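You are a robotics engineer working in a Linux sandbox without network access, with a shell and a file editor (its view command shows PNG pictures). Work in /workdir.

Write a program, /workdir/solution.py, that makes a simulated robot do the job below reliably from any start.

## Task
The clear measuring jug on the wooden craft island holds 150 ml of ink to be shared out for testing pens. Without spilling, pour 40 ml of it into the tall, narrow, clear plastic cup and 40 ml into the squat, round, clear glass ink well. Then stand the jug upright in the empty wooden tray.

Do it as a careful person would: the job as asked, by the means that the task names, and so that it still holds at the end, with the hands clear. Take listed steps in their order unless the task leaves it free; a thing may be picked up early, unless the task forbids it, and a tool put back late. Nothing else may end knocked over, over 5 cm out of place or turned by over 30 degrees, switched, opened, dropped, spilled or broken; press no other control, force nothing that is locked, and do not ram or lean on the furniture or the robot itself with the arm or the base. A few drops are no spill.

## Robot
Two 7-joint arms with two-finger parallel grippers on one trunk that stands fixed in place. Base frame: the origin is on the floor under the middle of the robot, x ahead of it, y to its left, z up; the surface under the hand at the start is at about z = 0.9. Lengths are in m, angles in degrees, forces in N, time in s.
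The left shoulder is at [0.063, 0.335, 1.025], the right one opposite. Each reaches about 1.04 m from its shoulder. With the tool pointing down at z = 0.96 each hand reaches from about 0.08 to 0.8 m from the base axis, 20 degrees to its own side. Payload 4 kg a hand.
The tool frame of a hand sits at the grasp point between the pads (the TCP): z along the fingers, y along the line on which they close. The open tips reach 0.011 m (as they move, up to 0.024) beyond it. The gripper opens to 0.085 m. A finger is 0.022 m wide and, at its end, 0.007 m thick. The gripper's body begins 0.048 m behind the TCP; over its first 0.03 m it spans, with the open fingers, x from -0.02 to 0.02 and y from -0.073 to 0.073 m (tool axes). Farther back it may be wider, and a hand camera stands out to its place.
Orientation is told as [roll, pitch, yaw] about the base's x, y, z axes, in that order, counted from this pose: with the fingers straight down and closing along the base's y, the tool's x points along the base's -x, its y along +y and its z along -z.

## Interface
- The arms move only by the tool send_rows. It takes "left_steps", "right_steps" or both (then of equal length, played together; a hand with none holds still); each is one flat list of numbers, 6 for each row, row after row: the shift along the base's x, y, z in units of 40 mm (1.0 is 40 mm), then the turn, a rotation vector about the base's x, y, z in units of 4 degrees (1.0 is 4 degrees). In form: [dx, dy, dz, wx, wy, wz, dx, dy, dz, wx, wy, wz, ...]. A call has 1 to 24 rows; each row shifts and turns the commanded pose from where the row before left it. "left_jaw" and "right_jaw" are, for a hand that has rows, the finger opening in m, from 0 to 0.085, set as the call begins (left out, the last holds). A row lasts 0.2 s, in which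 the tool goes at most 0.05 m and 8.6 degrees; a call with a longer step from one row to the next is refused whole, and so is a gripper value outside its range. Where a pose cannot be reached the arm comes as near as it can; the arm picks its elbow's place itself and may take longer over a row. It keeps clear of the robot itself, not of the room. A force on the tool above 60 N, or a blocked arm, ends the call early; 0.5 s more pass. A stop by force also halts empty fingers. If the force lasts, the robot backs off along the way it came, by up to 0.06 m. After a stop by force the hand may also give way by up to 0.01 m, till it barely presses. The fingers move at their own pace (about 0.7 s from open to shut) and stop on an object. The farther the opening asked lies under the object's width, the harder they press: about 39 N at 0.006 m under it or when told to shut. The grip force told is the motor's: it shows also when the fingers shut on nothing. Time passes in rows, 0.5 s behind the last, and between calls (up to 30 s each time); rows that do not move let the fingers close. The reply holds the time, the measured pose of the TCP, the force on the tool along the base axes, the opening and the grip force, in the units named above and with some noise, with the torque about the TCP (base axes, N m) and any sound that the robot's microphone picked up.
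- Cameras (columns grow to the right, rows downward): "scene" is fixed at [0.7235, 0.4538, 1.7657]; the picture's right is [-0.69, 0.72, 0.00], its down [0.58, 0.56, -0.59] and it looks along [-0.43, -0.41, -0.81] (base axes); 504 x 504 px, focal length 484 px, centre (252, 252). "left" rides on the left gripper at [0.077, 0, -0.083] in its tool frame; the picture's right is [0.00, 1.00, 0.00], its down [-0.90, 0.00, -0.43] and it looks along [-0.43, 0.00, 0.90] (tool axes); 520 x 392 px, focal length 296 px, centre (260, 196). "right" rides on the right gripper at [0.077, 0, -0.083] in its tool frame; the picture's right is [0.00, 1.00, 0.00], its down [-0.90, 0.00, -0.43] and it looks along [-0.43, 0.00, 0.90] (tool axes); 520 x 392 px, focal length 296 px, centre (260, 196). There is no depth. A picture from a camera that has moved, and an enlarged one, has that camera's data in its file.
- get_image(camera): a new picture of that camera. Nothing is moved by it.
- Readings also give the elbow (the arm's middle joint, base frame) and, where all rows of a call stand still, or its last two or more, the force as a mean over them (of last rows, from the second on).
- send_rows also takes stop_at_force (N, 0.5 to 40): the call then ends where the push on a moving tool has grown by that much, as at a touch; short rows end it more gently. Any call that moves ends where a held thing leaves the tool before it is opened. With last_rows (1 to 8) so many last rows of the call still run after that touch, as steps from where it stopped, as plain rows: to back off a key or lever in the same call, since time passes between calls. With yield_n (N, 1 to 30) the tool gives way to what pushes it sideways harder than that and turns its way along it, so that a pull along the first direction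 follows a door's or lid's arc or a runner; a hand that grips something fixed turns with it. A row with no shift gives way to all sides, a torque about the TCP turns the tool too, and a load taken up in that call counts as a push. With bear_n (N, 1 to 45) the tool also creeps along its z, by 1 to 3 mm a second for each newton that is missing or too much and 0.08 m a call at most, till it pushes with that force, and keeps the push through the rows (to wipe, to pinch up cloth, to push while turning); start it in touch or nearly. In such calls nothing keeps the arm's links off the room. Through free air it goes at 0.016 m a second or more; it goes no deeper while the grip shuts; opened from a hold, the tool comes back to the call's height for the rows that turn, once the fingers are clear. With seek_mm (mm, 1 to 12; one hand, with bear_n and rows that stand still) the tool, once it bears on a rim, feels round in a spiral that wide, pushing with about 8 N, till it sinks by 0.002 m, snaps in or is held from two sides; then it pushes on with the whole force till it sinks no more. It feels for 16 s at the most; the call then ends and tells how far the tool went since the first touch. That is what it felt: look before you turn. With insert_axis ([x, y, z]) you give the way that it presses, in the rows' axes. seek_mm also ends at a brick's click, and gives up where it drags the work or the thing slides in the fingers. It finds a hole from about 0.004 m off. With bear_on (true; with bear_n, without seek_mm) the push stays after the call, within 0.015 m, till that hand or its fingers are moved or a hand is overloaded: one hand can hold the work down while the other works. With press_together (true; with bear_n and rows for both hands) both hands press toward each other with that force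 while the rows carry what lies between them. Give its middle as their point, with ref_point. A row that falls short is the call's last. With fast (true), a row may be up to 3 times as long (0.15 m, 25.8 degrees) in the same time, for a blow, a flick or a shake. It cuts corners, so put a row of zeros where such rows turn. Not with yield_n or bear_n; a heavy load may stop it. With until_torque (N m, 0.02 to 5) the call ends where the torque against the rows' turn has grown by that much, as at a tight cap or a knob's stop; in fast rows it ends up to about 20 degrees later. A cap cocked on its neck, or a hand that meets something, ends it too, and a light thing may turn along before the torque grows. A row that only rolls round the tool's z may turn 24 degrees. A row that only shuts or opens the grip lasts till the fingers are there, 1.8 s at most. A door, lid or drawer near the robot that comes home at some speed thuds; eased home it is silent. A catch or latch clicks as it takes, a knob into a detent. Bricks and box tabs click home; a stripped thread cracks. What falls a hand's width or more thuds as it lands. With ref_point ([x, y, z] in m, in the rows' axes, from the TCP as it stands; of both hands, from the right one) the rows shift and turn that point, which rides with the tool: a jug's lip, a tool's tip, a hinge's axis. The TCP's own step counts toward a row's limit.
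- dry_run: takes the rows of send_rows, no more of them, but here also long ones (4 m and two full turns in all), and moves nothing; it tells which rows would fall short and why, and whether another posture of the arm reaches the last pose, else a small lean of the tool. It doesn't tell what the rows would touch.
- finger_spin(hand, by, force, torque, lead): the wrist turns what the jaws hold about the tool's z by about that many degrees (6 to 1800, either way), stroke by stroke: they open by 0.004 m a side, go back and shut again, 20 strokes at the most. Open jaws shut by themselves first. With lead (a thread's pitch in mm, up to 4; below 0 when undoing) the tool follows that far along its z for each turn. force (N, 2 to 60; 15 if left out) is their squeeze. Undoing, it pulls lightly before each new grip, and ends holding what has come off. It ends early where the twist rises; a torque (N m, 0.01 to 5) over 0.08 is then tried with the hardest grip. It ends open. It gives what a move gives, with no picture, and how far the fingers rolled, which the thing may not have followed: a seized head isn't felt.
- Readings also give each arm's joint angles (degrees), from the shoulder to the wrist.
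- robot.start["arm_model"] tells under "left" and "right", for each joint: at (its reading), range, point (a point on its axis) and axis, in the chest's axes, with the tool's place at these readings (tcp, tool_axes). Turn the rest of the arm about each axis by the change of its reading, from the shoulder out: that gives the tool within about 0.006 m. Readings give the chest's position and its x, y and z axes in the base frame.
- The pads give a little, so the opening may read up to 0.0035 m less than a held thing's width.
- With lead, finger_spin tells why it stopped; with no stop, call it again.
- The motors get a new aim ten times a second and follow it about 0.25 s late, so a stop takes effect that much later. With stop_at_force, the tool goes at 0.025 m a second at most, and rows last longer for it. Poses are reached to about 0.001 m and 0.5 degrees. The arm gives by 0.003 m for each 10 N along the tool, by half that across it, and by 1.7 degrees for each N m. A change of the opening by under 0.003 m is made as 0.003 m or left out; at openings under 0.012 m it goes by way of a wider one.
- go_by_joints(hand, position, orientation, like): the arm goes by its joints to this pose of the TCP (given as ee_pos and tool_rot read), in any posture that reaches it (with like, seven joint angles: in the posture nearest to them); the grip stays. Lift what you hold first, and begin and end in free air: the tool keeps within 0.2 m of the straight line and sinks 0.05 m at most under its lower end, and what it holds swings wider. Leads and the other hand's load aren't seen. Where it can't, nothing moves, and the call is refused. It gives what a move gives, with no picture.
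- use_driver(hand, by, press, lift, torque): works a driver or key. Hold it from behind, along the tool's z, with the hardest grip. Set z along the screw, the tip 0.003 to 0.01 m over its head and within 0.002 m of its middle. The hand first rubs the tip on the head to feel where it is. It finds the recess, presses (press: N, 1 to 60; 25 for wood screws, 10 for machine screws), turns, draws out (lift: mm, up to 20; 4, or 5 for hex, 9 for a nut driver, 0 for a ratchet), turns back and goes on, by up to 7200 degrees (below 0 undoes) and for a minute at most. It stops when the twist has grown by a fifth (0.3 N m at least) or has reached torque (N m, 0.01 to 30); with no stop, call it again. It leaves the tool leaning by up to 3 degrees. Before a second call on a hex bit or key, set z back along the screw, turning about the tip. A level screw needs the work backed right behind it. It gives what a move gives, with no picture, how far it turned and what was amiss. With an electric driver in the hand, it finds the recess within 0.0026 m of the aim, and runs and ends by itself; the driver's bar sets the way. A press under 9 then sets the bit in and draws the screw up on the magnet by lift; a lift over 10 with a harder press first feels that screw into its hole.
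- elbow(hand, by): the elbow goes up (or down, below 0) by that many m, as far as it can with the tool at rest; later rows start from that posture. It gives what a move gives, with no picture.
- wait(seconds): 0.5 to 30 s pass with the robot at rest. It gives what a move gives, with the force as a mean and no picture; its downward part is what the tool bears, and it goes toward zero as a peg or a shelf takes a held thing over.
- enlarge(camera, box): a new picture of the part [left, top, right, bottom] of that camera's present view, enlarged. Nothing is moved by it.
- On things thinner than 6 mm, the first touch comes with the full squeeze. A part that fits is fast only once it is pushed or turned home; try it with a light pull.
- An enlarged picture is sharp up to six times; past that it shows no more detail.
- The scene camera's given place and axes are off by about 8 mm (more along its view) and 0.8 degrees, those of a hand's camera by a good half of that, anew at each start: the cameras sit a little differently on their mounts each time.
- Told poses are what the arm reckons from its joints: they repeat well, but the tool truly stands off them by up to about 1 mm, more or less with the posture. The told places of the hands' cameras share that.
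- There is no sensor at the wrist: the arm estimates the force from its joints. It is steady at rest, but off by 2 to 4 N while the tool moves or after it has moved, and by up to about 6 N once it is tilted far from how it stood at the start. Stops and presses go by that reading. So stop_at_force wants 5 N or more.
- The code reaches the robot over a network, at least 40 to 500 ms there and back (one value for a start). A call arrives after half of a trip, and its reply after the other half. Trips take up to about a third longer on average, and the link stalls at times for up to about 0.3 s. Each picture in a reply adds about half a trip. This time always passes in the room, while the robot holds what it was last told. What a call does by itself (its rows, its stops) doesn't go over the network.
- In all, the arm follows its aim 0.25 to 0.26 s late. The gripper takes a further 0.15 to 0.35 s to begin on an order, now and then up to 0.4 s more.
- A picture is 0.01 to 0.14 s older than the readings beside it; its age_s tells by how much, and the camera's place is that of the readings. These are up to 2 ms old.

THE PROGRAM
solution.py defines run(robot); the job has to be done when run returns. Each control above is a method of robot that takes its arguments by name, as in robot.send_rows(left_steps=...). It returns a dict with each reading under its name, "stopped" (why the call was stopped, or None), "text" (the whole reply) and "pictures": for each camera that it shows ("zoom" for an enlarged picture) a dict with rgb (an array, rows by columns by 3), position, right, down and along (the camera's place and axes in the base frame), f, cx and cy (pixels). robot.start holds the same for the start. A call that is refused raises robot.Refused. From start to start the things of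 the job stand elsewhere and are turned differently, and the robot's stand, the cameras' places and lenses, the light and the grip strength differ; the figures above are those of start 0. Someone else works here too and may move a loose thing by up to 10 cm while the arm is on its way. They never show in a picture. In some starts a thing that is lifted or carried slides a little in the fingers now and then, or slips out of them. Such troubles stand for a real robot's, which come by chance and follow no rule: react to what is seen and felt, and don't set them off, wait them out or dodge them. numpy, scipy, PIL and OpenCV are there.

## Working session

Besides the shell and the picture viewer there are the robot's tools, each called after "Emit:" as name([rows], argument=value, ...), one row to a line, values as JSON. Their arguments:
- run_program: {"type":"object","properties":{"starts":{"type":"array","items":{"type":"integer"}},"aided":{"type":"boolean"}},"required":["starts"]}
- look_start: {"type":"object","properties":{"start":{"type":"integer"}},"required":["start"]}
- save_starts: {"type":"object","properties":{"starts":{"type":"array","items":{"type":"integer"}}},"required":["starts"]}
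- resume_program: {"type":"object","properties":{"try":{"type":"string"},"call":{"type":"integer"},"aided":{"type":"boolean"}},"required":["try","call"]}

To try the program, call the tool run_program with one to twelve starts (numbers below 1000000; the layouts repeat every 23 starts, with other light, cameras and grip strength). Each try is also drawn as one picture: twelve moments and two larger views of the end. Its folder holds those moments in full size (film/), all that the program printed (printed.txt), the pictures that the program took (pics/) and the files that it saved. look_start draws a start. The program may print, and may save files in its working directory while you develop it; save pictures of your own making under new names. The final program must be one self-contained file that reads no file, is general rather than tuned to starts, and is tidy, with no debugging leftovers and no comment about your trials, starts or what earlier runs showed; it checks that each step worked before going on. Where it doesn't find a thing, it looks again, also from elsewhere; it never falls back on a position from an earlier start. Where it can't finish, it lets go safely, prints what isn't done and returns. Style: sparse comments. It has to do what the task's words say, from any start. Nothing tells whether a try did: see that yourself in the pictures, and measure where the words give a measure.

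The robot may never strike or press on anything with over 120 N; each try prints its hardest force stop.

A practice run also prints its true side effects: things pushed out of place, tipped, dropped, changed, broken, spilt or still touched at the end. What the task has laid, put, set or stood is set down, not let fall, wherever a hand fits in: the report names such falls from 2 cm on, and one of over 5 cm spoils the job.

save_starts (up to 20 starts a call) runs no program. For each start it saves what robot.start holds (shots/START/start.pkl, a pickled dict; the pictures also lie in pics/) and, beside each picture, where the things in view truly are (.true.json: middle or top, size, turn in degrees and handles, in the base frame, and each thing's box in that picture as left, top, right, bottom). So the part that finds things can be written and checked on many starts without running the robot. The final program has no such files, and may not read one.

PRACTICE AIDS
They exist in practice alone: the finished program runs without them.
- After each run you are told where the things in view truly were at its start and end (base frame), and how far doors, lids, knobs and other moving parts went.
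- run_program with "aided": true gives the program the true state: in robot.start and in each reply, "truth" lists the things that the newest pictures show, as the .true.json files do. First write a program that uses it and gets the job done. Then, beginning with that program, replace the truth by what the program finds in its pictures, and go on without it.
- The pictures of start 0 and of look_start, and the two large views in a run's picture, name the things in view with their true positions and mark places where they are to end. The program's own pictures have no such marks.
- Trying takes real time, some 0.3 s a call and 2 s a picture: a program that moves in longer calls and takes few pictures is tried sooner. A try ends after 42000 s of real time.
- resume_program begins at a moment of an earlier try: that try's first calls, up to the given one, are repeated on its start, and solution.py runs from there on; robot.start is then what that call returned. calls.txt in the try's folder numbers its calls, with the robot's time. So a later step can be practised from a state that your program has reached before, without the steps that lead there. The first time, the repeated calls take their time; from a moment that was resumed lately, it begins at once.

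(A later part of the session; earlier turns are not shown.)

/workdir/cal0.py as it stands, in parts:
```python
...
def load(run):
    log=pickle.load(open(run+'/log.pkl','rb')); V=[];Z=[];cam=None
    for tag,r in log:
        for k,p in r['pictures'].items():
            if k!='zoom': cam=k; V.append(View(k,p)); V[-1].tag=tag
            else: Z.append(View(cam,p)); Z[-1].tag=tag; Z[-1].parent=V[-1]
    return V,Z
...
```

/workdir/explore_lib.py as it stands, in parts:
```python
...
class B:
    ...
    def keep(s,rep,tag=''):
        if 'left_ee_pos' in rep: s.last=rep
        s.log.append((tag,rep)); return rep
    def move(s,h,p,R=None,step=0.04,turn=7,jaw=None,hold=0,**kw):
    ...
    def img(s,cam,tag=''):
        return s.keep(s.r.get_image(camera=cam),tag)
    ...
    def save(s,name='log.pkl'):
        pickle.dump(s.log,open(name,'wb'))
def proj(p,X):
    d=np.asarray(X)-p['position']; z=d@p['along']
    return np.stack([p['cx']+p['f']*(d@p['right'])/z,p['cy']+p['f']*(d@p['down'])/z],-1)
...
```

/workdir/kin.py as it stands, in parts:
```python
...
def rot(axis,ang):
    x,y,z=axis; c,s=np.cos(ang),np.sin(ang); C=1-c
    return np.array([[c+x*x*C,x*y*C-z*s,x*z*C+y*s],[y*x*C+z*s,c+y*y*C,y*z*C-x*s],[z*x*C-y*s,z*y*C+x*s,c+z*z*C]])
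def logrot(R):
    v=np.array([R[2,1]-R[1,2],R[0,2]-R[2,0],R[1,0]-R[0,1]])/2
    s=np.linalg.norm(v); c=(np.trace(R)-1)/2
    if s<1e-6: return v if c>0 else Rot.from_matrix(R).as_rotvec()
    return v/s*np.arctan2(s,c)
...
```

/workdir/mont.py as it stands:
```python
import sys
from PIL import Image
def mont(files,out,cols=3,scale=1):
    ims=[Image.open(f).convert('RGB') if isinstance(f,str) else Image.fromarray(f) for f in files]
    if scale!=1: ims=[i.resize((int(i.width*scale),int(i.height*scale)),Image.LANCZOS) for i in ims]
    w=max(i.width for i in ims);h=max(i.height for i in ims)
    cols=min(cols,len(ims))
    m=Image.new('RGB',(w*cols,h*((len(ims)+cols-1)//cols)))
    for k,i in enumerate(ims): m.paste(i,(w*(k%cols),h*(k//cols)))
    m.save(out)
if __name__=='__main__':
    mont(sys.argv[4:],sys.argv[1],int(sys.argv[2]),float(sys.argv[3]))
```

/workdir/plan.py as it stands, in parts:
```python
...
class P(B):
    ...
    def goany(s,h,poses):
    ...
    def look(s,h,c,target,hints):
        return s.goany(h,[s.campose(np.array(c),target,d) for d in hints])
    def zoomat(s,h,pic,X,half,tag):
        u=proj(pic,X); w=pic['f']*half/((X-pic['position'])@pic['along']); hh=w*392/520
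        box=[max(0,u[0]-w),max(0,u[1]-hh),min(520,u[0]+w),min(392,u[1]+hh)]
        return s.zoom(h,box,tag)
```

View /workdir/tmp/m.png

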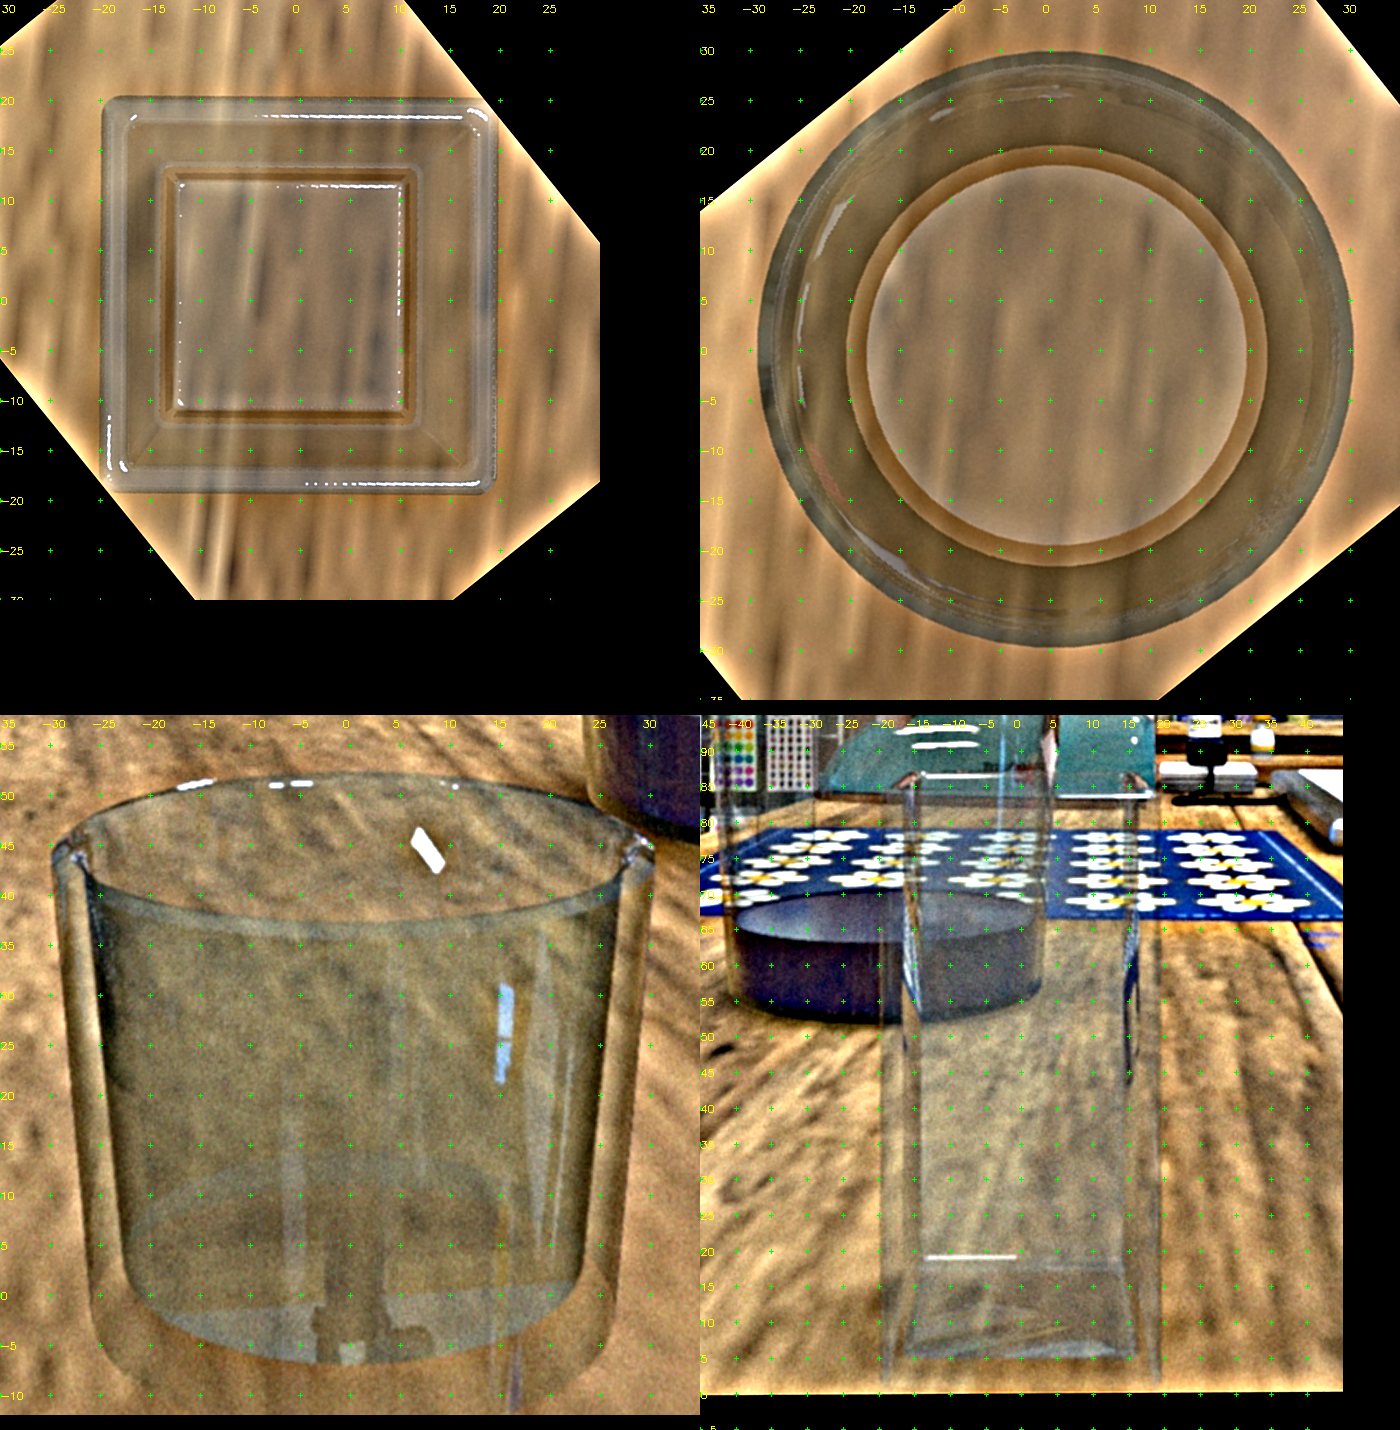

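```bash
cd /workdir; cat > pourlib.py <<'EOF'
def Rz(a): return rot([0,0,1],a)
def Ry(a): return rot([0,1,0],a)
LIP=np.array([-.072,0,.141])
def grasp_frame(beta,z=.108):
    b=np.radians(beta); zt=np.array([-np.sin(b),0,-np.cos(b)]); xt=np.array([np.cos(b),0,-np.sin(b)])
    return np.array([.094,0,z])-.004*zt,np.array([xt,np.cross(zt,xt),zt]).T
def blue(rgb):
    r,g,bb=[rgb[...,i].astype(float) for i in range(3)]
    return (bb-np.maximum(r,g))/(r+g+bb+30)
def follow(s,h,poses,hold=0,tag='follow',**kw):
    rows=[]; p0,Ra=s.cmd[h]
    for p,R in poses:
        rows.append(list((p-p0)/.04)+list(np.degrees(logrot(R@Ra.T))/4)); p0,Ra=p,R
    rows+=[[0]*6]*hold
    while rows:
        rep=s.keep(s.r.send_rows(**{h+'_steps':[float(x) for r in rows[:24] for x in r]},**kw),tag); rows=rows[24:]
        if rep['stopped'] or 'out of reach' in rep['text']: print(rep['text'])
    s.cmd[h]=(p0,Ra); return rep
def ease(n): 
    t=np.arange(1,n+1)/n; return t*t*(3-2*t)
def show(b,tag):
    r=b.last; print(tag,r['time_s'],r['left_ee_pos'],r['left_tool_rot'],r['left_ft_force'],r['left_torque'],r['left_grip_width'],r['left_grip_force'],r['left_joint angles'],[l for l in r['text'].split('\n') if 'sound' in l or 'hear' in l])
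EOF
cat explore_lib.py kin.py plan.py pourlib.py > solution.py; cat >> solution.py <<'EOF'
def run(robot):
    b=P(robot)
    T={t['name']:t for t in robot.start['truth']}
    J,C,W,Y=[np.array(T[n]['centre']) for n in('measuring jug','pen cup','ink well','finished work tray')]
    b.obst=[(J[0],J[1],.07,1.045),(C[0],C[1],.03,.985),(W[0],W[1],.03,.945),(Y[0],Y[1],.16,.935),(.4,-.4,.08,1.07)]
    yaw=np.radians(T['measuring jug']['yaw'])
    Rj=Rz(yaw); pj=np.array([J[0],J[1],.9])-.014*Rj[:,0]
    g,G=grasp_frame(45)
    p,R=pj+Rj@g,Rj@G
    az,el=np.radians([216,20]); X=C+[0,0,.02]
    b.look('right',X+.25*np.array([np.cos(az)*np.cos(el),np.sin(az)*np.cos(el),np.sin(el)]),X,[[0,0,1]])
    pic=b.img('right','empty')['pictures']['right']; b.zoomat('right',pic,X,.1,'empty')
    b.goany('left',[(p-.09*R[:,2],R)])
    b.img('left','pre')
    b.move('left',p,R,step=.02); show(b,'at'); b.img('left','at')
    b.move('left',p,R,jaw=0,hold=6); show(b,'shut'); b.img('left','shut')
    follow(b,'left',[(p+[0,0,.06*t],R) for t in ease(8)],hold=3); show(b,'lift')
    print(b.img('left','lift')['truth'][0])
    lip0=pj+[0,0,.06]+Rj@LIP; lip1=np.array([C[0],C[1],1.0])+.004*Rj[:,0]
    def tool(lip,th):
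        Q=Rj@Ry(-np.radians(th)); return lip+Q@(g-LIP),Q@G
    lipm=lip1+[0,0,.07]
    follow(b,'left',[tool(lip0+(lipm-lip0)*t,45*t) for t in ease(22)],hold=2); show(b,'over')
    follow(b,'left',[tool(lipm+(lip1-lipm)*t,45+13*t) for t in ease(15)],hold=2); show(b,'ready')
    for th in np.arange(58,78.1,1.):
        follow(b,'left',[tool(lip1,th-1+t) for t in ease(4)] if th>58 else [],hold=3); show(b,th)
        z=b.zoomat('right',pic,X,.1,'th%.1f'%th); z=z['pictures']['zoom']
        zs=np.arange(.905,.985,.001); u=proj(z,np.c_[np.tile(C[:2]+.017*np.array([np.cos(az),np.sin(az)]),(len(zs),1)),zs]).astype(int)
        v=blue(z['rgb'])[np.clip(u[:,1],0,391),u[:,0]]; n=(v>.03).sum(); print(th,n)
        if th%4==0: print(b.img('left','th')['truth'][0])
        if n>25: break
    for k in range(3):
        b.keep(robot.wait(seconds=2)); show(b,'wait'); b.zoomat('right',pic,X,.1,'wait')
    b.img('scene'); 
    follow(b,'left',[tool(lip1,th-5*t) for t in ease(5)],hold=3)
    b.zoomat('right',pic,X,.1,'back')
    b.save()
EOF
```

```text
(no output)
```

Emit:
run_program(starts=[0], aided=true)

```text
start 0: the program ran to its end; ended at 96 s after 69 calls; force stops 0; side effects: jug tipped; jug is still touched; picture: runs/005_start0/film.png
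truly, at the start (base frame, m): measuring jug middle [0.447, 0.284, 0.972], turned 126.0 degrees; pen cup middle [0.523, 0.05, 0.942], turned 6.0 degrees; ink well middle [0.325, 0.09, 0.923], turned 130.0 degrees; finished work tray middle [0.369, -0.186, 0.917], turned -3.0 degrees; paste pump middle [0.415, -0.4, 1.044], slid to -0.0 (shut 0.0, open 0.013); paste dispenser middle [0.396, -0.4, 0.956], turned 90.0 degrees; swatch card middle [0.65, -0.01, 0.901], turned 0.0 degrees; ink swab middle [0.6, 0.134, 0.904], turned 90.0 degrees; paste pot middle [0.496, -0.4, 0.923], turned 0.0 degrees
truly, at the end (base frame, m): measuring jug middle [0.48, 0.121, 1.084], turned 137.0 degrees; pen cup middle [0.523, 0.05, 0.942], turned 6.0 degrees; ink well middle [0.325, 0.09, 0.923], turned 130.0 degrees; finished work tray middle [0.369, -0.186, 0.917], turned -3.0 degrees; swatch card middle [0.65, -0.01, 0.901], turned 0.0 degrees; ink swab middle [0.6, 0.134, 0.904], turned 90.0 degrees; blue paint cake middle [0.75, -0.09, 0.908], turned 0.0 degrees; paste pump middle [0.415, -0.4, 1.044], slid to -0.0 (shut 0.0, open 0.013); book plate stamp middle [0.75, 0.16, 0.937], turned 90.0 degrees; art eraser middle [0.78, 0.03, 0.906], turned 70.0 degrees; yellow paint cake middle [0.75, -0.19, 0.908], turned 0.0 degrees; paste dispenser middle [0.396, -0.4, 0.956], turned 90.0 degrees; paste pot middle [0.496, -0.4, 0.923], turned 0.0 degrees; blue ink pad middle [0.75, 0.28, 0.907], turned 90.0 degrees
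truly, parts that move: paste pump slides from 0 (shut) to 13 (open) mm: -0 at the start, -0 to -0 on the way, -0 at the end
], 'yaw': 131.0, 'tilt': 64, 'foot_top_z': [0.946, 1.17], 'handles': [[0.449, 0.152, 1.133]]}
69.0 62.7 [0.4643, 0.1278, 1.1524] [2.6, 18.1, -53.9] [1.2, -0.4, -2.5] [-0.17, 0.22, 0.08] 0.0218 38.9 [43.8, 33.3, 27.3, 45.8, -2.4, 117.4, -145.3] []
69.0 0
70.0 65.0 [0.4645, 0.1264, 1.1555] [3.2, 17.8, -53.6] [1.0, 0.2, -2.6] [0.06, 0.25, -0.08] 0.0218 38.8 [44.1, 33.1, 27.3, 45.5, -2.0, 117.5, -145.7] []
70.0 0
71.0 67.3 [0.4653, 0.1248, 1.158] [3.7, 17.8, -53.9] [1.6, 0.0, -3.7] [-0.03, 0.22, -0.11] 0.0218 39.1 [44.6, 33.3, 27.8, 44.7, -2.0, 117.8, -145.3] []
71.0 0
72.0 69.6 [0.4653, 0.1232, 1.1615] [4.7, 17.3, -53.7] [1.1, -0.1, -2.9] [-0.17, 0.24, 0.01] 0.0218 38.6 [45.9, 33.0, 29.7, 44.8, -2.3, 117.4, -145.2] []
72.0 0
{'name': 'measuring jug', 'centre': [0.474, 0.124, 1.07], 'size': [0.173, 0.12, 0.145], 'yaw': 134.0, 'tilt': 62, 'foot_top_z': [0.955, 1.185], 'handles': [[0.451, 0.146, 1.145]]}
73.0 72.1 [0.4654, 0.122, 1.1643] [5.2, 16.9, -53.5] [1.6, -0.2, -2.4] [-0.12, 0.31, -0.04] 0.0218 38.8 [46.1, 32.8, 29.5, 44.6, -1.9, 117.3, -145.6] []
73.0 0
74.0 74.4 [0.4659, 0.1205, 1.1675] [5.7, 16.8, -53.8] [1.1, -0.5, -3.7] [-0.09, 0.11, -0.1] 0.0218 39.1 [47.3, 33.0, 31.7, 43.9, -2.6, 117.7, -144.7] []
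74.0 0
75.0 76.7 [0.467, 0.1189, 1.1707] [6.3, 16.3, -53.7] [0.6, -0.4, -2.7] [-0.1, 0.0, -0.05] 0.0218 39.0 [47.8, 33.0, 32.5, 43.4, -2.8, 117.6, -144.7] []
75.0 0
76.0 79.0 [0.4675, 0.1169, 1.1735] [7.2, 16.0, -53.9] [1.6, 0.2, -2.6] [-0.11, 0.18, 0.01] 0.0218 38.9 [48.5, 32.7, 32.6, 43.4, -2.1, 117.2, -144.8] []
76.0 0
{'name': 'measuring jug', 'centre': [0.481, 0.118, 1.083], 'size': [0.173, 0.12, 0.145], 'yaw': 137.0, 'tilt': 61, 'foot_top_z': [0.965, 1.2], 'handles': [[0.455, 0.14, 1.156]]}
77.0 81.5 [0.4675, 0.1155, 1.1765] [7.6, 16.0, -53.8] [2.1, 1.6, -3.1] [-0.38, 0.42, 0.06] 0.0218 38.4 [48.7, 32.9, 32.7, 42.6, -2.0, 117.7, -144.9] []
77.0 0
78.0 83.8 [0.4687, 0.1135, 1.1798] [8.1, 15.6, -53.7] [1.1, 0.4, -1.7] [-0.32, 0.21, 0.05] 0.0218 38.4 [49.3, 33.1, 34.1, 41.8, -2.5, 118.0, -144.6] []
78.0 0
wait 86.7 [0.4687, 0.1135, 1.1798] [8.1, 15.6, -53.7] [1.0, 0.4, -1.7] [-0.32, 0.2, 0.05] 0.0218 38.9 [49.3, 33.1, 34.1, 41.8, -2.5, 118.0, -144.6] []
wait 89.6 [0.4687, 0.1135, 1.1798] [8.1, 15.6, -53.7] [1.1, 0.3, -1.8] [-0.31, 0.21, 0.05] 0.0218 39.2 [49.3, 33.1, 34.1, 41.8, -2.5, 118.0, -144.6] []
wait 92.5 [0.4687, 0.1135, 1.1798] [8.1, 15.6, -53.7] [1.1, 0.4, -1.8] [-0.31, 0.22, 0.06] 0.0218 38.7 [49.3, 33.1, 34.1, 41.8, -2.5, 118.0, -144.6] []
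```

```bash
cd /workdir; grep -v '^[0-9.]* 0$' runs/005_start0/printed.txt | cut -c1-220 | head -32
```

```text
goq right 5.4 None [ 39.   1.  -5. 125.  27.  11. 148.] [38.4, 0.8, -5.2, 124.5, 28.4, 11.8, 146.6] [ 0.0004 -0.0006  0.0006]
goq left 17.4 None [ 51. -10. 101. 117. -35.  76. -64.] [51.3, -9.0, 101.6, 116.8, -35.8, 76.5, -63.0] [ 0.0001 -0.0003  0.0002]
at 19.3 [0.3983, 0.3501, 1.011] [0.2, -45.0, -54.2] [0.3, -0.4, -0.8] [0.17, -0.07, 0.0] 0.0853 0.1 [73.2, -17.3, 107.0, 126.5, -36.6, 53.2, -67.5] []
shut 22.6 [0.3981, 0.3503, 1.011] [0.3, -45.0, -54.2] [0.2, -0.5, -0.8] [0.25, -0.2, 0.01] 0.0218 39.1 [72.9, -17.2, 106.9, 126.6, -36.7, 53.2, -67.4] []
lift 25.7 [0.3988, 0.3511, 1.0704] [0.1, -44.8, -54.2] [-0.4, -1.2, -3.0] [0.35, 0.0, 0.33] 0.0218 38.8 [54.4, -4.5, 96.3, 119.2, -42.6, 71.6, -66.0] []
{'name': 'measuring jug', 'centre': [0.447, 0.284, 1.032], 'size': [0.173, 0.12, 0.145], 'yaw': 126.0, 'tilt': 0, 'foot_top_z': [0.959, 1.105], 'handles': [[0.4, 0.349, 1.039]]}
over 31.4 [0.4385, 0.167, 1.1678] [0.1, -0.1, -54.0] [0.2, -0.2, -2.9] [0.09, 0.22, -0.15] 0.0218 38.9 [71.7, 30.2, 90.9, 70.0, -31.9, 107.5, -117.3] []
ready 35.5 [0.453, 0.1465, 1.1269] [0.2, 12.8, -54.0] [0.6, 1.1, -3.1] [-0.21, 0.21, 0.26] 0.0218 39.2 [63.9, 39.3, 80.6, 61.8, -29.1, 112.8, -121.3] []
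58.0 36.7 [0.453, 0.1465, 1.127] [0.2, 12.8, -54.0] [0.5, 1.0, -3.0] [-0.2, 0.21, 0.26] 0.0218 39.1 [63.9, 39.3, 80.6, 61.8, -29.1, 112.8, -121.3] []
59.0 39.0 [0.4546, 0.1447, 1.1288] [0.0, 13.9, -54.1] [1.2, 1.1, -3.2] [-0.33, 0.1, 0.07] 0.0218 39.0 [62.2, 38.9, 76.8, 59.7, -27.3, 113.7, -123.3] []
60.0 41.3 [0.4562, 0.1432, 1.1309] [-0.1, 14.8, -54.1] [2.2, -0.3, -3.5] [-0.2, 0.39, -0.07] 0.0218 38.5 [61.1, 39.6, 76.4, 57.8, -27.5, 115.3, -123.5] []
{'name': 'measuring jug', 'centre': [0.461, 0.137, 1.04], 'size': [0.173, 0.12, 0.145], 'yaw': 127.0, 'tilt': 60, 'foot_top_z': [0.929, 1.151], 'handles': [[0.441, 0.164, 1.113]]}
61.0 43.9 [0.4574, 0.1407, 1.1333] [0.2, 15.9, -54.0] [1.8, -1.2, -4.2] [0.07, 0.33, -0.03] 0.0218 38.9 [60.4, 40.5, 76.0, 55.7, -27.4, 116.8, -123.9] []
62.0 46.2 [0.4588, 0.1388, 1.1349] [0.1, 16.9, -54.0] [2.5, -0.6, -3.8] [0.02, 0.33, -0.08] 0.0218 38.8 [58.6, 39.8, 71.2, 53.7, -25.0, 117.4, -126.3] []
63.0 48.5 [0.4602, 0.1369, 1.1368] [0.0, 17.7, -54.1] [2.0, 0.4, -4.4] [-0.1, 0.26, -0.02] 0.0218 38.9 [55.4, 37.9, 61.5, 51.6, -20.2, 117.3, -130.8] []
64.0 50.8 [0.4618, 0.135, 1.1384] [-0.1, 18.7, -54.2] [1.9, 1.0, -3.9] [-0.27, 0.31, 0.03] 0.0218 39.0 [50.0, 35.8, 46.6, 49.2, -13.0, 117.4, -137.0] []
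{'name': 'measuring jug', 'centre': [0.463, 0.133, 1.047], 'size': [0.173, 0.12, 0.145], 'yaw': 127.0, 'tilt': 64, 'foot_top_z': [0.937, 1.156], 'handles': [[0.446, 0.157, 1.122]]}
65.0 53.3 [0.4626, 0.1337, 1.1413] [0.3, 19.3, -54.0] [1.8, 0.1, -4.2] [-0.14, 0.27, 0.11] 0.0218 39.1 [41.6, 33.8, 24.9, 47.1, -2.5, 117.5, -145.4] []
66.0 55.6 [0.4629, 0.1318, 1.1434] [0.9, 19.3, -53.8] [1.9, 0.6, -4.0] [-0.2, 0.25, -0.01] 0.0218 39.1 [41.5, 33.7, 23.7, 46.6, -1.6, 117.7, -146.2] []
67.0 57.9 [0.4632, 0.1302, 1.1468] [1.5, 18.9, -53.7] [0.5, 0.2, -3.4] [-0.04, -0.05, -0.09] 0.0218 39.0 [42.5, 33.7, 25.6, 46.2, -2.2, 117.7, -145.8] []
68.0 60.2 [0.4639, 0.1298, 1.1491] [2.0, 18.5, -53.5] [1.3, 0.0, -3.4] [-0.18, 0.08, -0.04] 0.0218 38.6 [42.4, 33.3, 24.7, 46.1, -1.5, 117.5, -146.3] []
{'name': 'measuring jug', 'centre': [0.468, 0.13, 1.058], 'size': [0.173, 0.12, 0.145], 'yaw': 131.0, 'tilt': 64, 'foot_top_z': [0.946, 1.17], 'handles': [[0.449, 0.152, 1.133]]}
69.0 62.7 [0.4643, 0.1278, 1.1524] [2.6, 18.1, -53.9] [1.2, -0.4, -2.5] [-0.17, 0.22, 0.08] 0.0218 38.9 [43.8, 33.3, 27.3, 45.8, -2.4, 117.4, -145.3] []
70.0 65.0 [0.4645, 0.1264, 1.1555] [3.2, 17.8, -53.6] [1.0, 0.2, -2.6] [0.06, 0.25, -0.08] 0.0218 38.8 [44.1, 33.1, 27.3, 45.5, -2.0, 117.5, -145.7] []
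71.0 67.3 [0.4653, 0.1248, 1.158] [3.7, 17.8, -53.9] [1.6, 0.0, -3.7] [-0.03, 0.22, -0.11] 0.0218 39.1 [44.6, 33.3, 27.8, 44.7, -2.0, 117.8, -145.3] []
72.0 69.6 [0.4653, 0.1232, 1.1615] [4.7, 17.3, -53.7] [1.1, -0.1, -2.9] [-0.17, 0.24, 0.01] 0.0218 38.6 [45.9, 33.0, 29.7, 44.8, -2.3, 117.4, -145.2] []
{'name': 'measuring jug', 'centre': [0.474, 0.124, 1.07], 'size': [0.173, 0.12, 0.145], 'yaw': 134.0, 'tilt': 62, 'foot_top_z': [0.955, 1.185], 'handles': [[0.451, 0.146, 1.145]]}
73.0 72.1 [0.4654, 0.122, 1.1643] [5.2, 16.9, -53.5] [1.6, -0.2, -2.4] [-0.12, 0.31, -0.04] 0.0218 38.8 [46.1, 32.8, 29.5, 44.6, -1.9, 117.3, -145.6] []
74.0 74.4 [0.4659, 0.1205, 1.1675] [5.7, 16.8, -53.8] [1.1, -0.5, -3.7] [-0.09, 0.11, -0.1] 0.0218 39.1 [47.3, 33.0, 31.7, 43.9, -2.6, 117.7, -144.7] []
75.0 76.7 [0.467, 0.1189, 1.1707] [6.3, 16.3, -53.7] [0.6, -0.4, -2.7] [-0.1, 0.0, -0.05] 0.0218 39.0 [47.8, 33.0, 32.5, 43.4, -2.8, 117.6, -144.7] []
76.0 79.0 [0.4675, 0.1169, 1.1735] [7.2, 16.0, -53.9] [1.6, 0.2, -2.6] [-0.11, 0.18, 0.01] 0.0218 38.9 [48.5, 32.7, 32.6, 43.4, -2.1, 117.2, -144.8] []
{'name': 'measuring jug', 'centre': [0.481, 0.118, 1.083], 'size': [0.173, 0.12, 0.145], 'yaw': 137.0, 'tilt': 61, 'foot_top_z': [0.965, 1.2], 'handles': [[0.455, 0.14, 1.156]]}
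```

View /workdir/runs/005_start0/film.png

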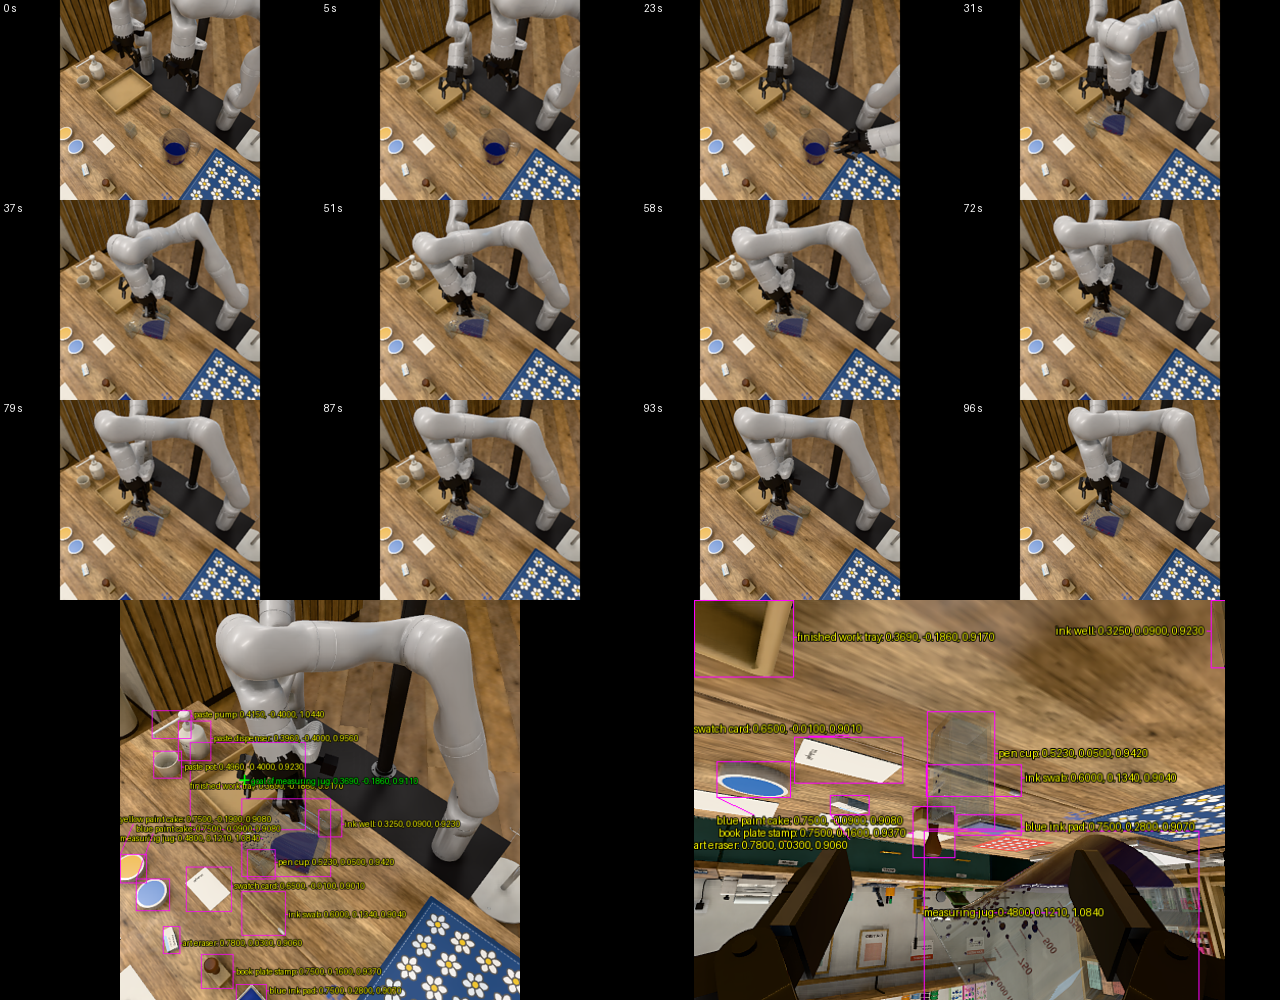

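```bash
cd /workdir; cat > tags.py <<'EOF'
import pickle,sys
from mont import mont
def pics(run):
    return [(t,k,p) for t,r in pickle.load(open(run+'/log.pkl','rb')) for k,p in r['pictures'].items()]
if __name__=='__main__':
    L=pics(sys.argv[1])
    if len(sys.argv)==2: print([(i,t,k) for i,(t,k,p) in enumerate(L)])
    else: mont([L[int(i)][2]['rgb'] for i in sys.argv[3:]],'tmp/m.png',int(sys.argv[2]))
EOF
python3 tags.py runs/005_start0 | cut -c1-500; python3 tags.py runs/005_start0 4 2 3 4 5 14 6 11 13
```

```text
[(0, 'empty', 'right'), (1, 'empty', 'zoom'), (2, 'pre', 'left'), (3, 'at', 'left'), (4, 'shut', 'left'), (5, 'lift', 'left'), (6, 'th58.0', 'zoom'), (7, 'th59.0', 'zoom'), (8, 'th60.0', 'zoom'), (9, 'th', 'left'), (10, 'th61.0', 'zoom'), (11, 'th62.0', 'zoom'), (12, 'th63.0', 'zoom'), (13, 'th64.0', 'zoom'), (14, 'th', 'left'), (15, 'th65.0', 'zoom'), (16, 'th66.0', 'zoom'), (17, 'th67.0', 'zoom'), (18, 'th68.0', 'zoom'), (19, 'th', 'left'), (20, 'th69.0', 'zoom'), (21, 'th70.0', 'zoom'), (22, 
```

View /workdir/tmp/m.png

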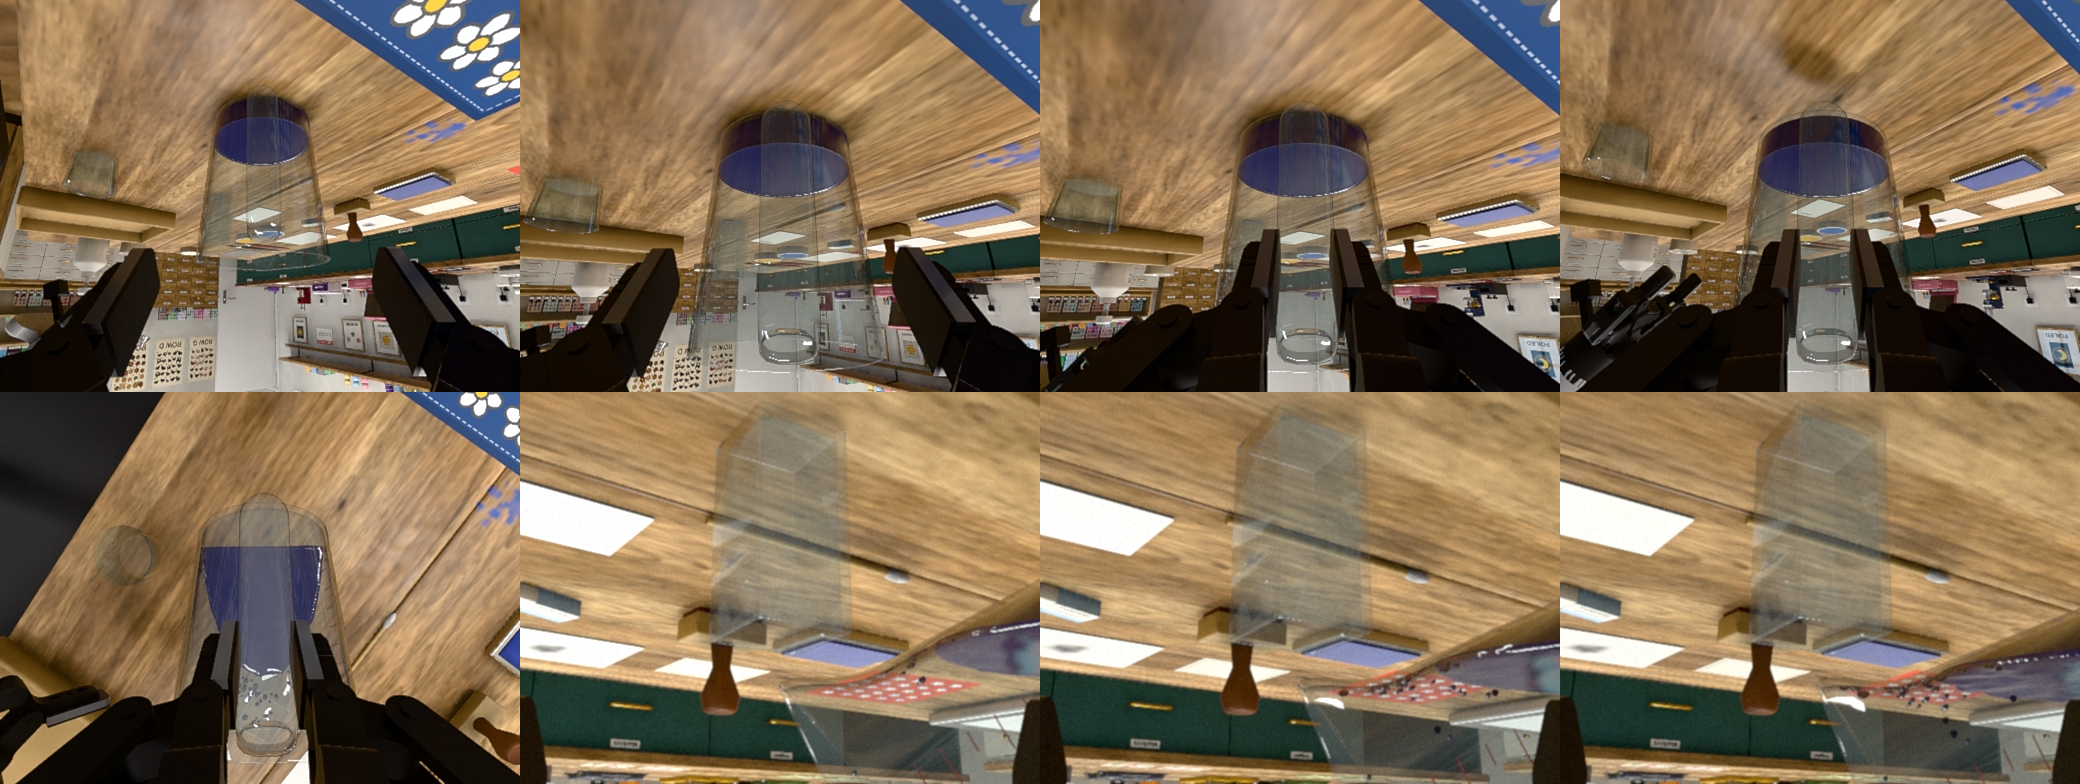

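```bash
cd /workdir; cat explore_lib.py kin.py plan.py pourlib.py > solution.py; cat >> solution.py <<'EOF'
def run(robot):
    b=P(robot)
    T={t['name']:t for t in robot.start['truth']}
    J,C,W,Y=[np.array(T[n]['centre']) for n in('measuring jug','pen cup','ink well','finished work tray')]
    b.obst=[(J[0],J[1],.07,1.045),(C[0],C[1],.03,.985),(W[0],W[1],.03,.945),(Y[0],Y[1],.16,.935),(.4,-.4,.08,1.07)]
    yaw=np.radians(T['measuring jug']['yaw'])
    Rj=Rz(yaw); pj=np.array([J[0],J[1],.9])-.014*Rj[:,0]
    g,G=grasp_frame(55)
    p,R=pj+Rj@g,Rj@G
    az,el=np.radians([186,20]); X=C+[0,0,.02]
    b.look('right',X+.25*np.array([np.cos(az)*np.cos(el),np.sin(az)*np.cos(el),np.sin(el)]),X,[[0,0,1]])
    pic=b.img('right','empty')['pictures']['right']; b.zoomat('right',pic,X,.1,'empty')
    b.goany('left',[(p-.09*R[:,2],R)])
    b.move('left',p,R,step=.02); show(b,'at')
    b.move('left',p,R,jaw=0,hold=6); show(b,'shut'); b.img('left','shut')
    follow(b,'left',[(p+[0,0,.06*t],R) for t in ease(8)],hold=3); show(b,'lift')
    lip0=pj+[0,0,.06]+Rj@LIP; yaw1=np.radians(75); lip1=np.array([C[0],C[1],1.0])+.004*Rz(yaw1)[:,0]
    def tool(lip,th,y=yaw1):
        Q=Rz(y)@Ry(-np.radians(th)); return lip+Q@(g-LIP),Q@G
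    lipm=lip1+[0,0,.07]
    follow(b,'left',[tool(lip0+(lipm-lip0)*t,45*t,yaw+(yaw1-yaw)*t) for t in ease(22)],hold=2); show(b,'over')
    follow(b,'left',[tool(lipm+(lip1-lipm)*t,45+17*t) for t in ease(15)],hold=2); show(b,'ready')
    def level(tag):
        z=b.zoomat('right',pic,X,.1,tag); z=z['pictures']['zoom']
        zs=np.arange(.9,.97,.0005); u=proj(z,np.c_[np.tile(C[:2]+.017*np.array([np.cos(az),np.sin(az)]),(len(zs),1)),zs]).astype(int)
        v=blue(z['rgb'])[np.clip(u[:,1],0,391),u[:,0]]; return (v>.0).sum()/2
    for th in np.arange(63,78.1,.5):
        follow(b,'left',[tool(lip1,th-.5+.5*t) for t in ease(3)],hold=1); show(b,th)
        n=level('th%.1f'%th); print(th,n)
        if n>3:
            for k in range(3):
                b.keep(robot.wait(seconds=1.5)); n=level('wait'); print('   ',b.last['time_s'],n)
            b.img('left','th')
        if n>38: break
    b.img('scene'); 
    follow(b,'left',[tool(lip1,th-5*t) for t in ease(5)],hold=3)
    level('back'); b.img('right')
    b.save()
EOF
```

```text
(no output)
```

Emit:
run_program(starts=[0], aided=true)

```text
start 0: the program ran to its end; ended at 196 s after 168 calls; force stops 0; side effects: jug tipped; spilled 14 ml or g; jug is still touched; something was spilt; picture: runs/006_start0/film.png
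truly, at the start (base frame, m): measuring jug middle [0.447, 0.284, 0.972], turned 126.0 degrees; pen cup middle [0.523, 0.05, 0.942], turned 6.0 degrees; ink well middle [0.325, 0.09, 0.923], turned 130.0 degrees; finished work tray middle [0.369, -0.186, 0.917], turned -3.0 degrees; paste pump middle [0.415, -0.4, 1.044], slid to -0.0 (shut 0.0, open 0.013); paste dispenser middle [0.396, -0.4, 0.956], turned 90.0 degrees; swatch card middle [0.65, -0.01, 0.901], turned 0.0 degrees; ink swab middle [0.6, 0.134, 0.904], turned 90.0 degrees; paste pot middle [0.496, -0.4, 0.923], turned 0.0 degrees
truly, at the end (base frame, m): measuring jug middle [0.538, 0.165, 1.042], turned 83.0 degrees; pen cup middle [0.523, 0.05, 0.942], turned 6.0 degrees; ink well middle [0.325, 0.09, 0.923], turned 130.0 degrees; finished work tray middle [0.369, -0.186, 0.917], turned -2.0 degrees; ink swab middle [0.6, 0.134, 0.904], turned 90.0 degrees; swatch card middle [0.65, -0.01, 0.901], turned 0.0 degrees; book plate stamp middle [0.75, 0.16, 0.937], turned 90.0 degrees; blue ink pad middle [0.75, 0.28, 0.907], turned 90.0 degrees; art eraser middle [0.78, 0.03, 0.906], turned 70.0 degrees; blue paint cake middle [0.75, -0.09, 0.908], turned 0.0 degrees; paste pump middle [0.415, -0.4, 1.044], slid to -0.0 (shut 0.0, open 0.013); yellow paint cake middle [0.75, -0.19, 0.908], turned 0.0 degrees; paste dispenser middle [0.396, -0.4, 0.956], turned 90.0 degrees
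truly, parts that move: paste pump slides from 0 (shut) to 13 (open) mm: -0 at the start, -0 to -0 on the way, -0 at the end
-127.8] []
70.5 3.0
71.0 91.4 [0.5365, 0.1531, 1.1398] [2.7, 12.6, -105.0] [1.3, -0.7, -2.3] [0.09, 0.13, -0.01] 0.0218 39.1 [175.2, -45.7, 92.3, 56.5, 62.5, 117.4, -128.1] []
71.0 0.0
71.5 93.1 [0.5365, 0.1532, 1.1397] [2.7, 12.6, -105.0] [1.3, -0.6, -2.3] [0.08, 0.14, -0.01] 0.0218 38.9 [175.2, -45.7, 92.3, 56.5, 62.5, 117.4, -128.1] []
71.5 14.0
    95.5 17.5
    97.9 17.5
    100.2 16.5
72.0 102.3 [0.5354, 0.1532, 1.14] [3.0, 13.0, -104.9] [1.9, -0.4, -2.4] [0.18, 0.22, -0.06] 0.0218 38.9 [175.2, -45.5, 92.3, 57.1, 62.5, 117.3, -128.5] []
72.0 24.0
    104.7 21.0
    107.1 23.5
    109.5 24.5
72.5 111.4 [0.5346, 0.1534, 1.1398] [3.1, 13.3, -104.9] [1.4, 0.5, -3.6] [-0.1, 0.15, 0.06] 0.0218 39.0 [175.2, -45.3, 92.4, 57.5, 62.6, 117.2, -128.7] []
72.5 26.0
    113.8 26.0
    116.2 25.0
    118.6 26.0
73.0 120.7 [0.5335, 0.1536, 1.1403] [3.1, 13.3, -104.9] [1.8, 0.7, -3.7] [-0.1, 0.23, 0.11] 0.0218 38.6 [175.1, -45.2, 92.3, 57.7, 62.5, 117.2, -128.9] []
73.0 25.0
    123.0 27.0
    125.4 27.0
    127.8 27.5
73.5 129.8 [0.5335, 0.1536, 1.1404] [3.4, 13.7, -104.8] [1.7, 0.0, -4.1] [-0.02, 0.12, 0.11] 0.0218 38.7 [175.2, -45.1, 92.4, 57.9, 62.7, 117.2, -129.0] []
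73.5 28.5
    132.1 28.0
    134.5 28.0
    136.9 28.0
74.0 139.0 [0.5321, 0.1534, 1.1405] [3.2, 14.3, -105.4] [2.5, 0.2, -3.6] [-0.22, 0.22, 0.08] 0.0218 38.7 [175.5, -45.0, 92.7, 58.0, 62.9, 117.5, -128.6] []
74.0 31.0
    141.4 29.5
    143.8 30.0
    146.1 30.5
74.5 148.1 [0.5311, 0.1536, 1.1407] [3.2, 14.3, -105.4] [1.9, 0.0, -3.6] [-0.07, 0.12, 0.06] 0.0218 39.0 [175.4, -44.9, 92.6, 58.3, 62.7, 117.4, -128.8] []
74.5 29.5
    150.4 31.0
    152.8 30.5
    155.2 31.0
75.0 157.3 [0.5307, 0.1533, 1.1407] [3.4, 14.7, -105.3] [2.0, 0.2, -3.1] [-0.21, 0.24, 0.06] 0.0218 39.1 [175.5, -44.8, 92.7, 58.6, 62.9, 117.4, -129.1] []
75.0 30.5
    159.7 32.0
    162.1 31.0
    164.5 32.5
75.5 166.4 [0.5291, 0.1533, 1.141] [3.7, 15.1, -105.3] [2.0, 0.4, -3.2] [-0.21, 0.25, 0.12] 0.0218 38.7 [175.5, -44.6, 92.7, 59.2, 62.9, 117.2, -129.4] []
75.5 33.5
    168.8 33.0
    171.2 33.5
    173.6 35.5
76.0 175.6 [0.5291, 0.1533, 1.1409] [3.6, 15.1, -105.3] [2.0, 0.4, -3.0] [-0.21, 0.26, 0.11] 0.0218 38.8 [175.5, -44.6, 92.7, 59.2, 62.9, 117.3, -129.4] []
76.0 35.5
    178.0 39.0
    180.4 35.5
    182.8 35.5
76.5 184.7 [0.5288, 0.1539, 1.1413] [3.9, 15.4, -105.2] [1.8, 0.4, -3.2] [-0.19, 0.24, 0.12] 0.0218 38.5 [175.4, -44.4, 92.7, 59.6, 63.0, 117.2, -129.6] []
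76.5 37.0
    187.1 36.5
    189.5 36.5
    191.9 38.5
```

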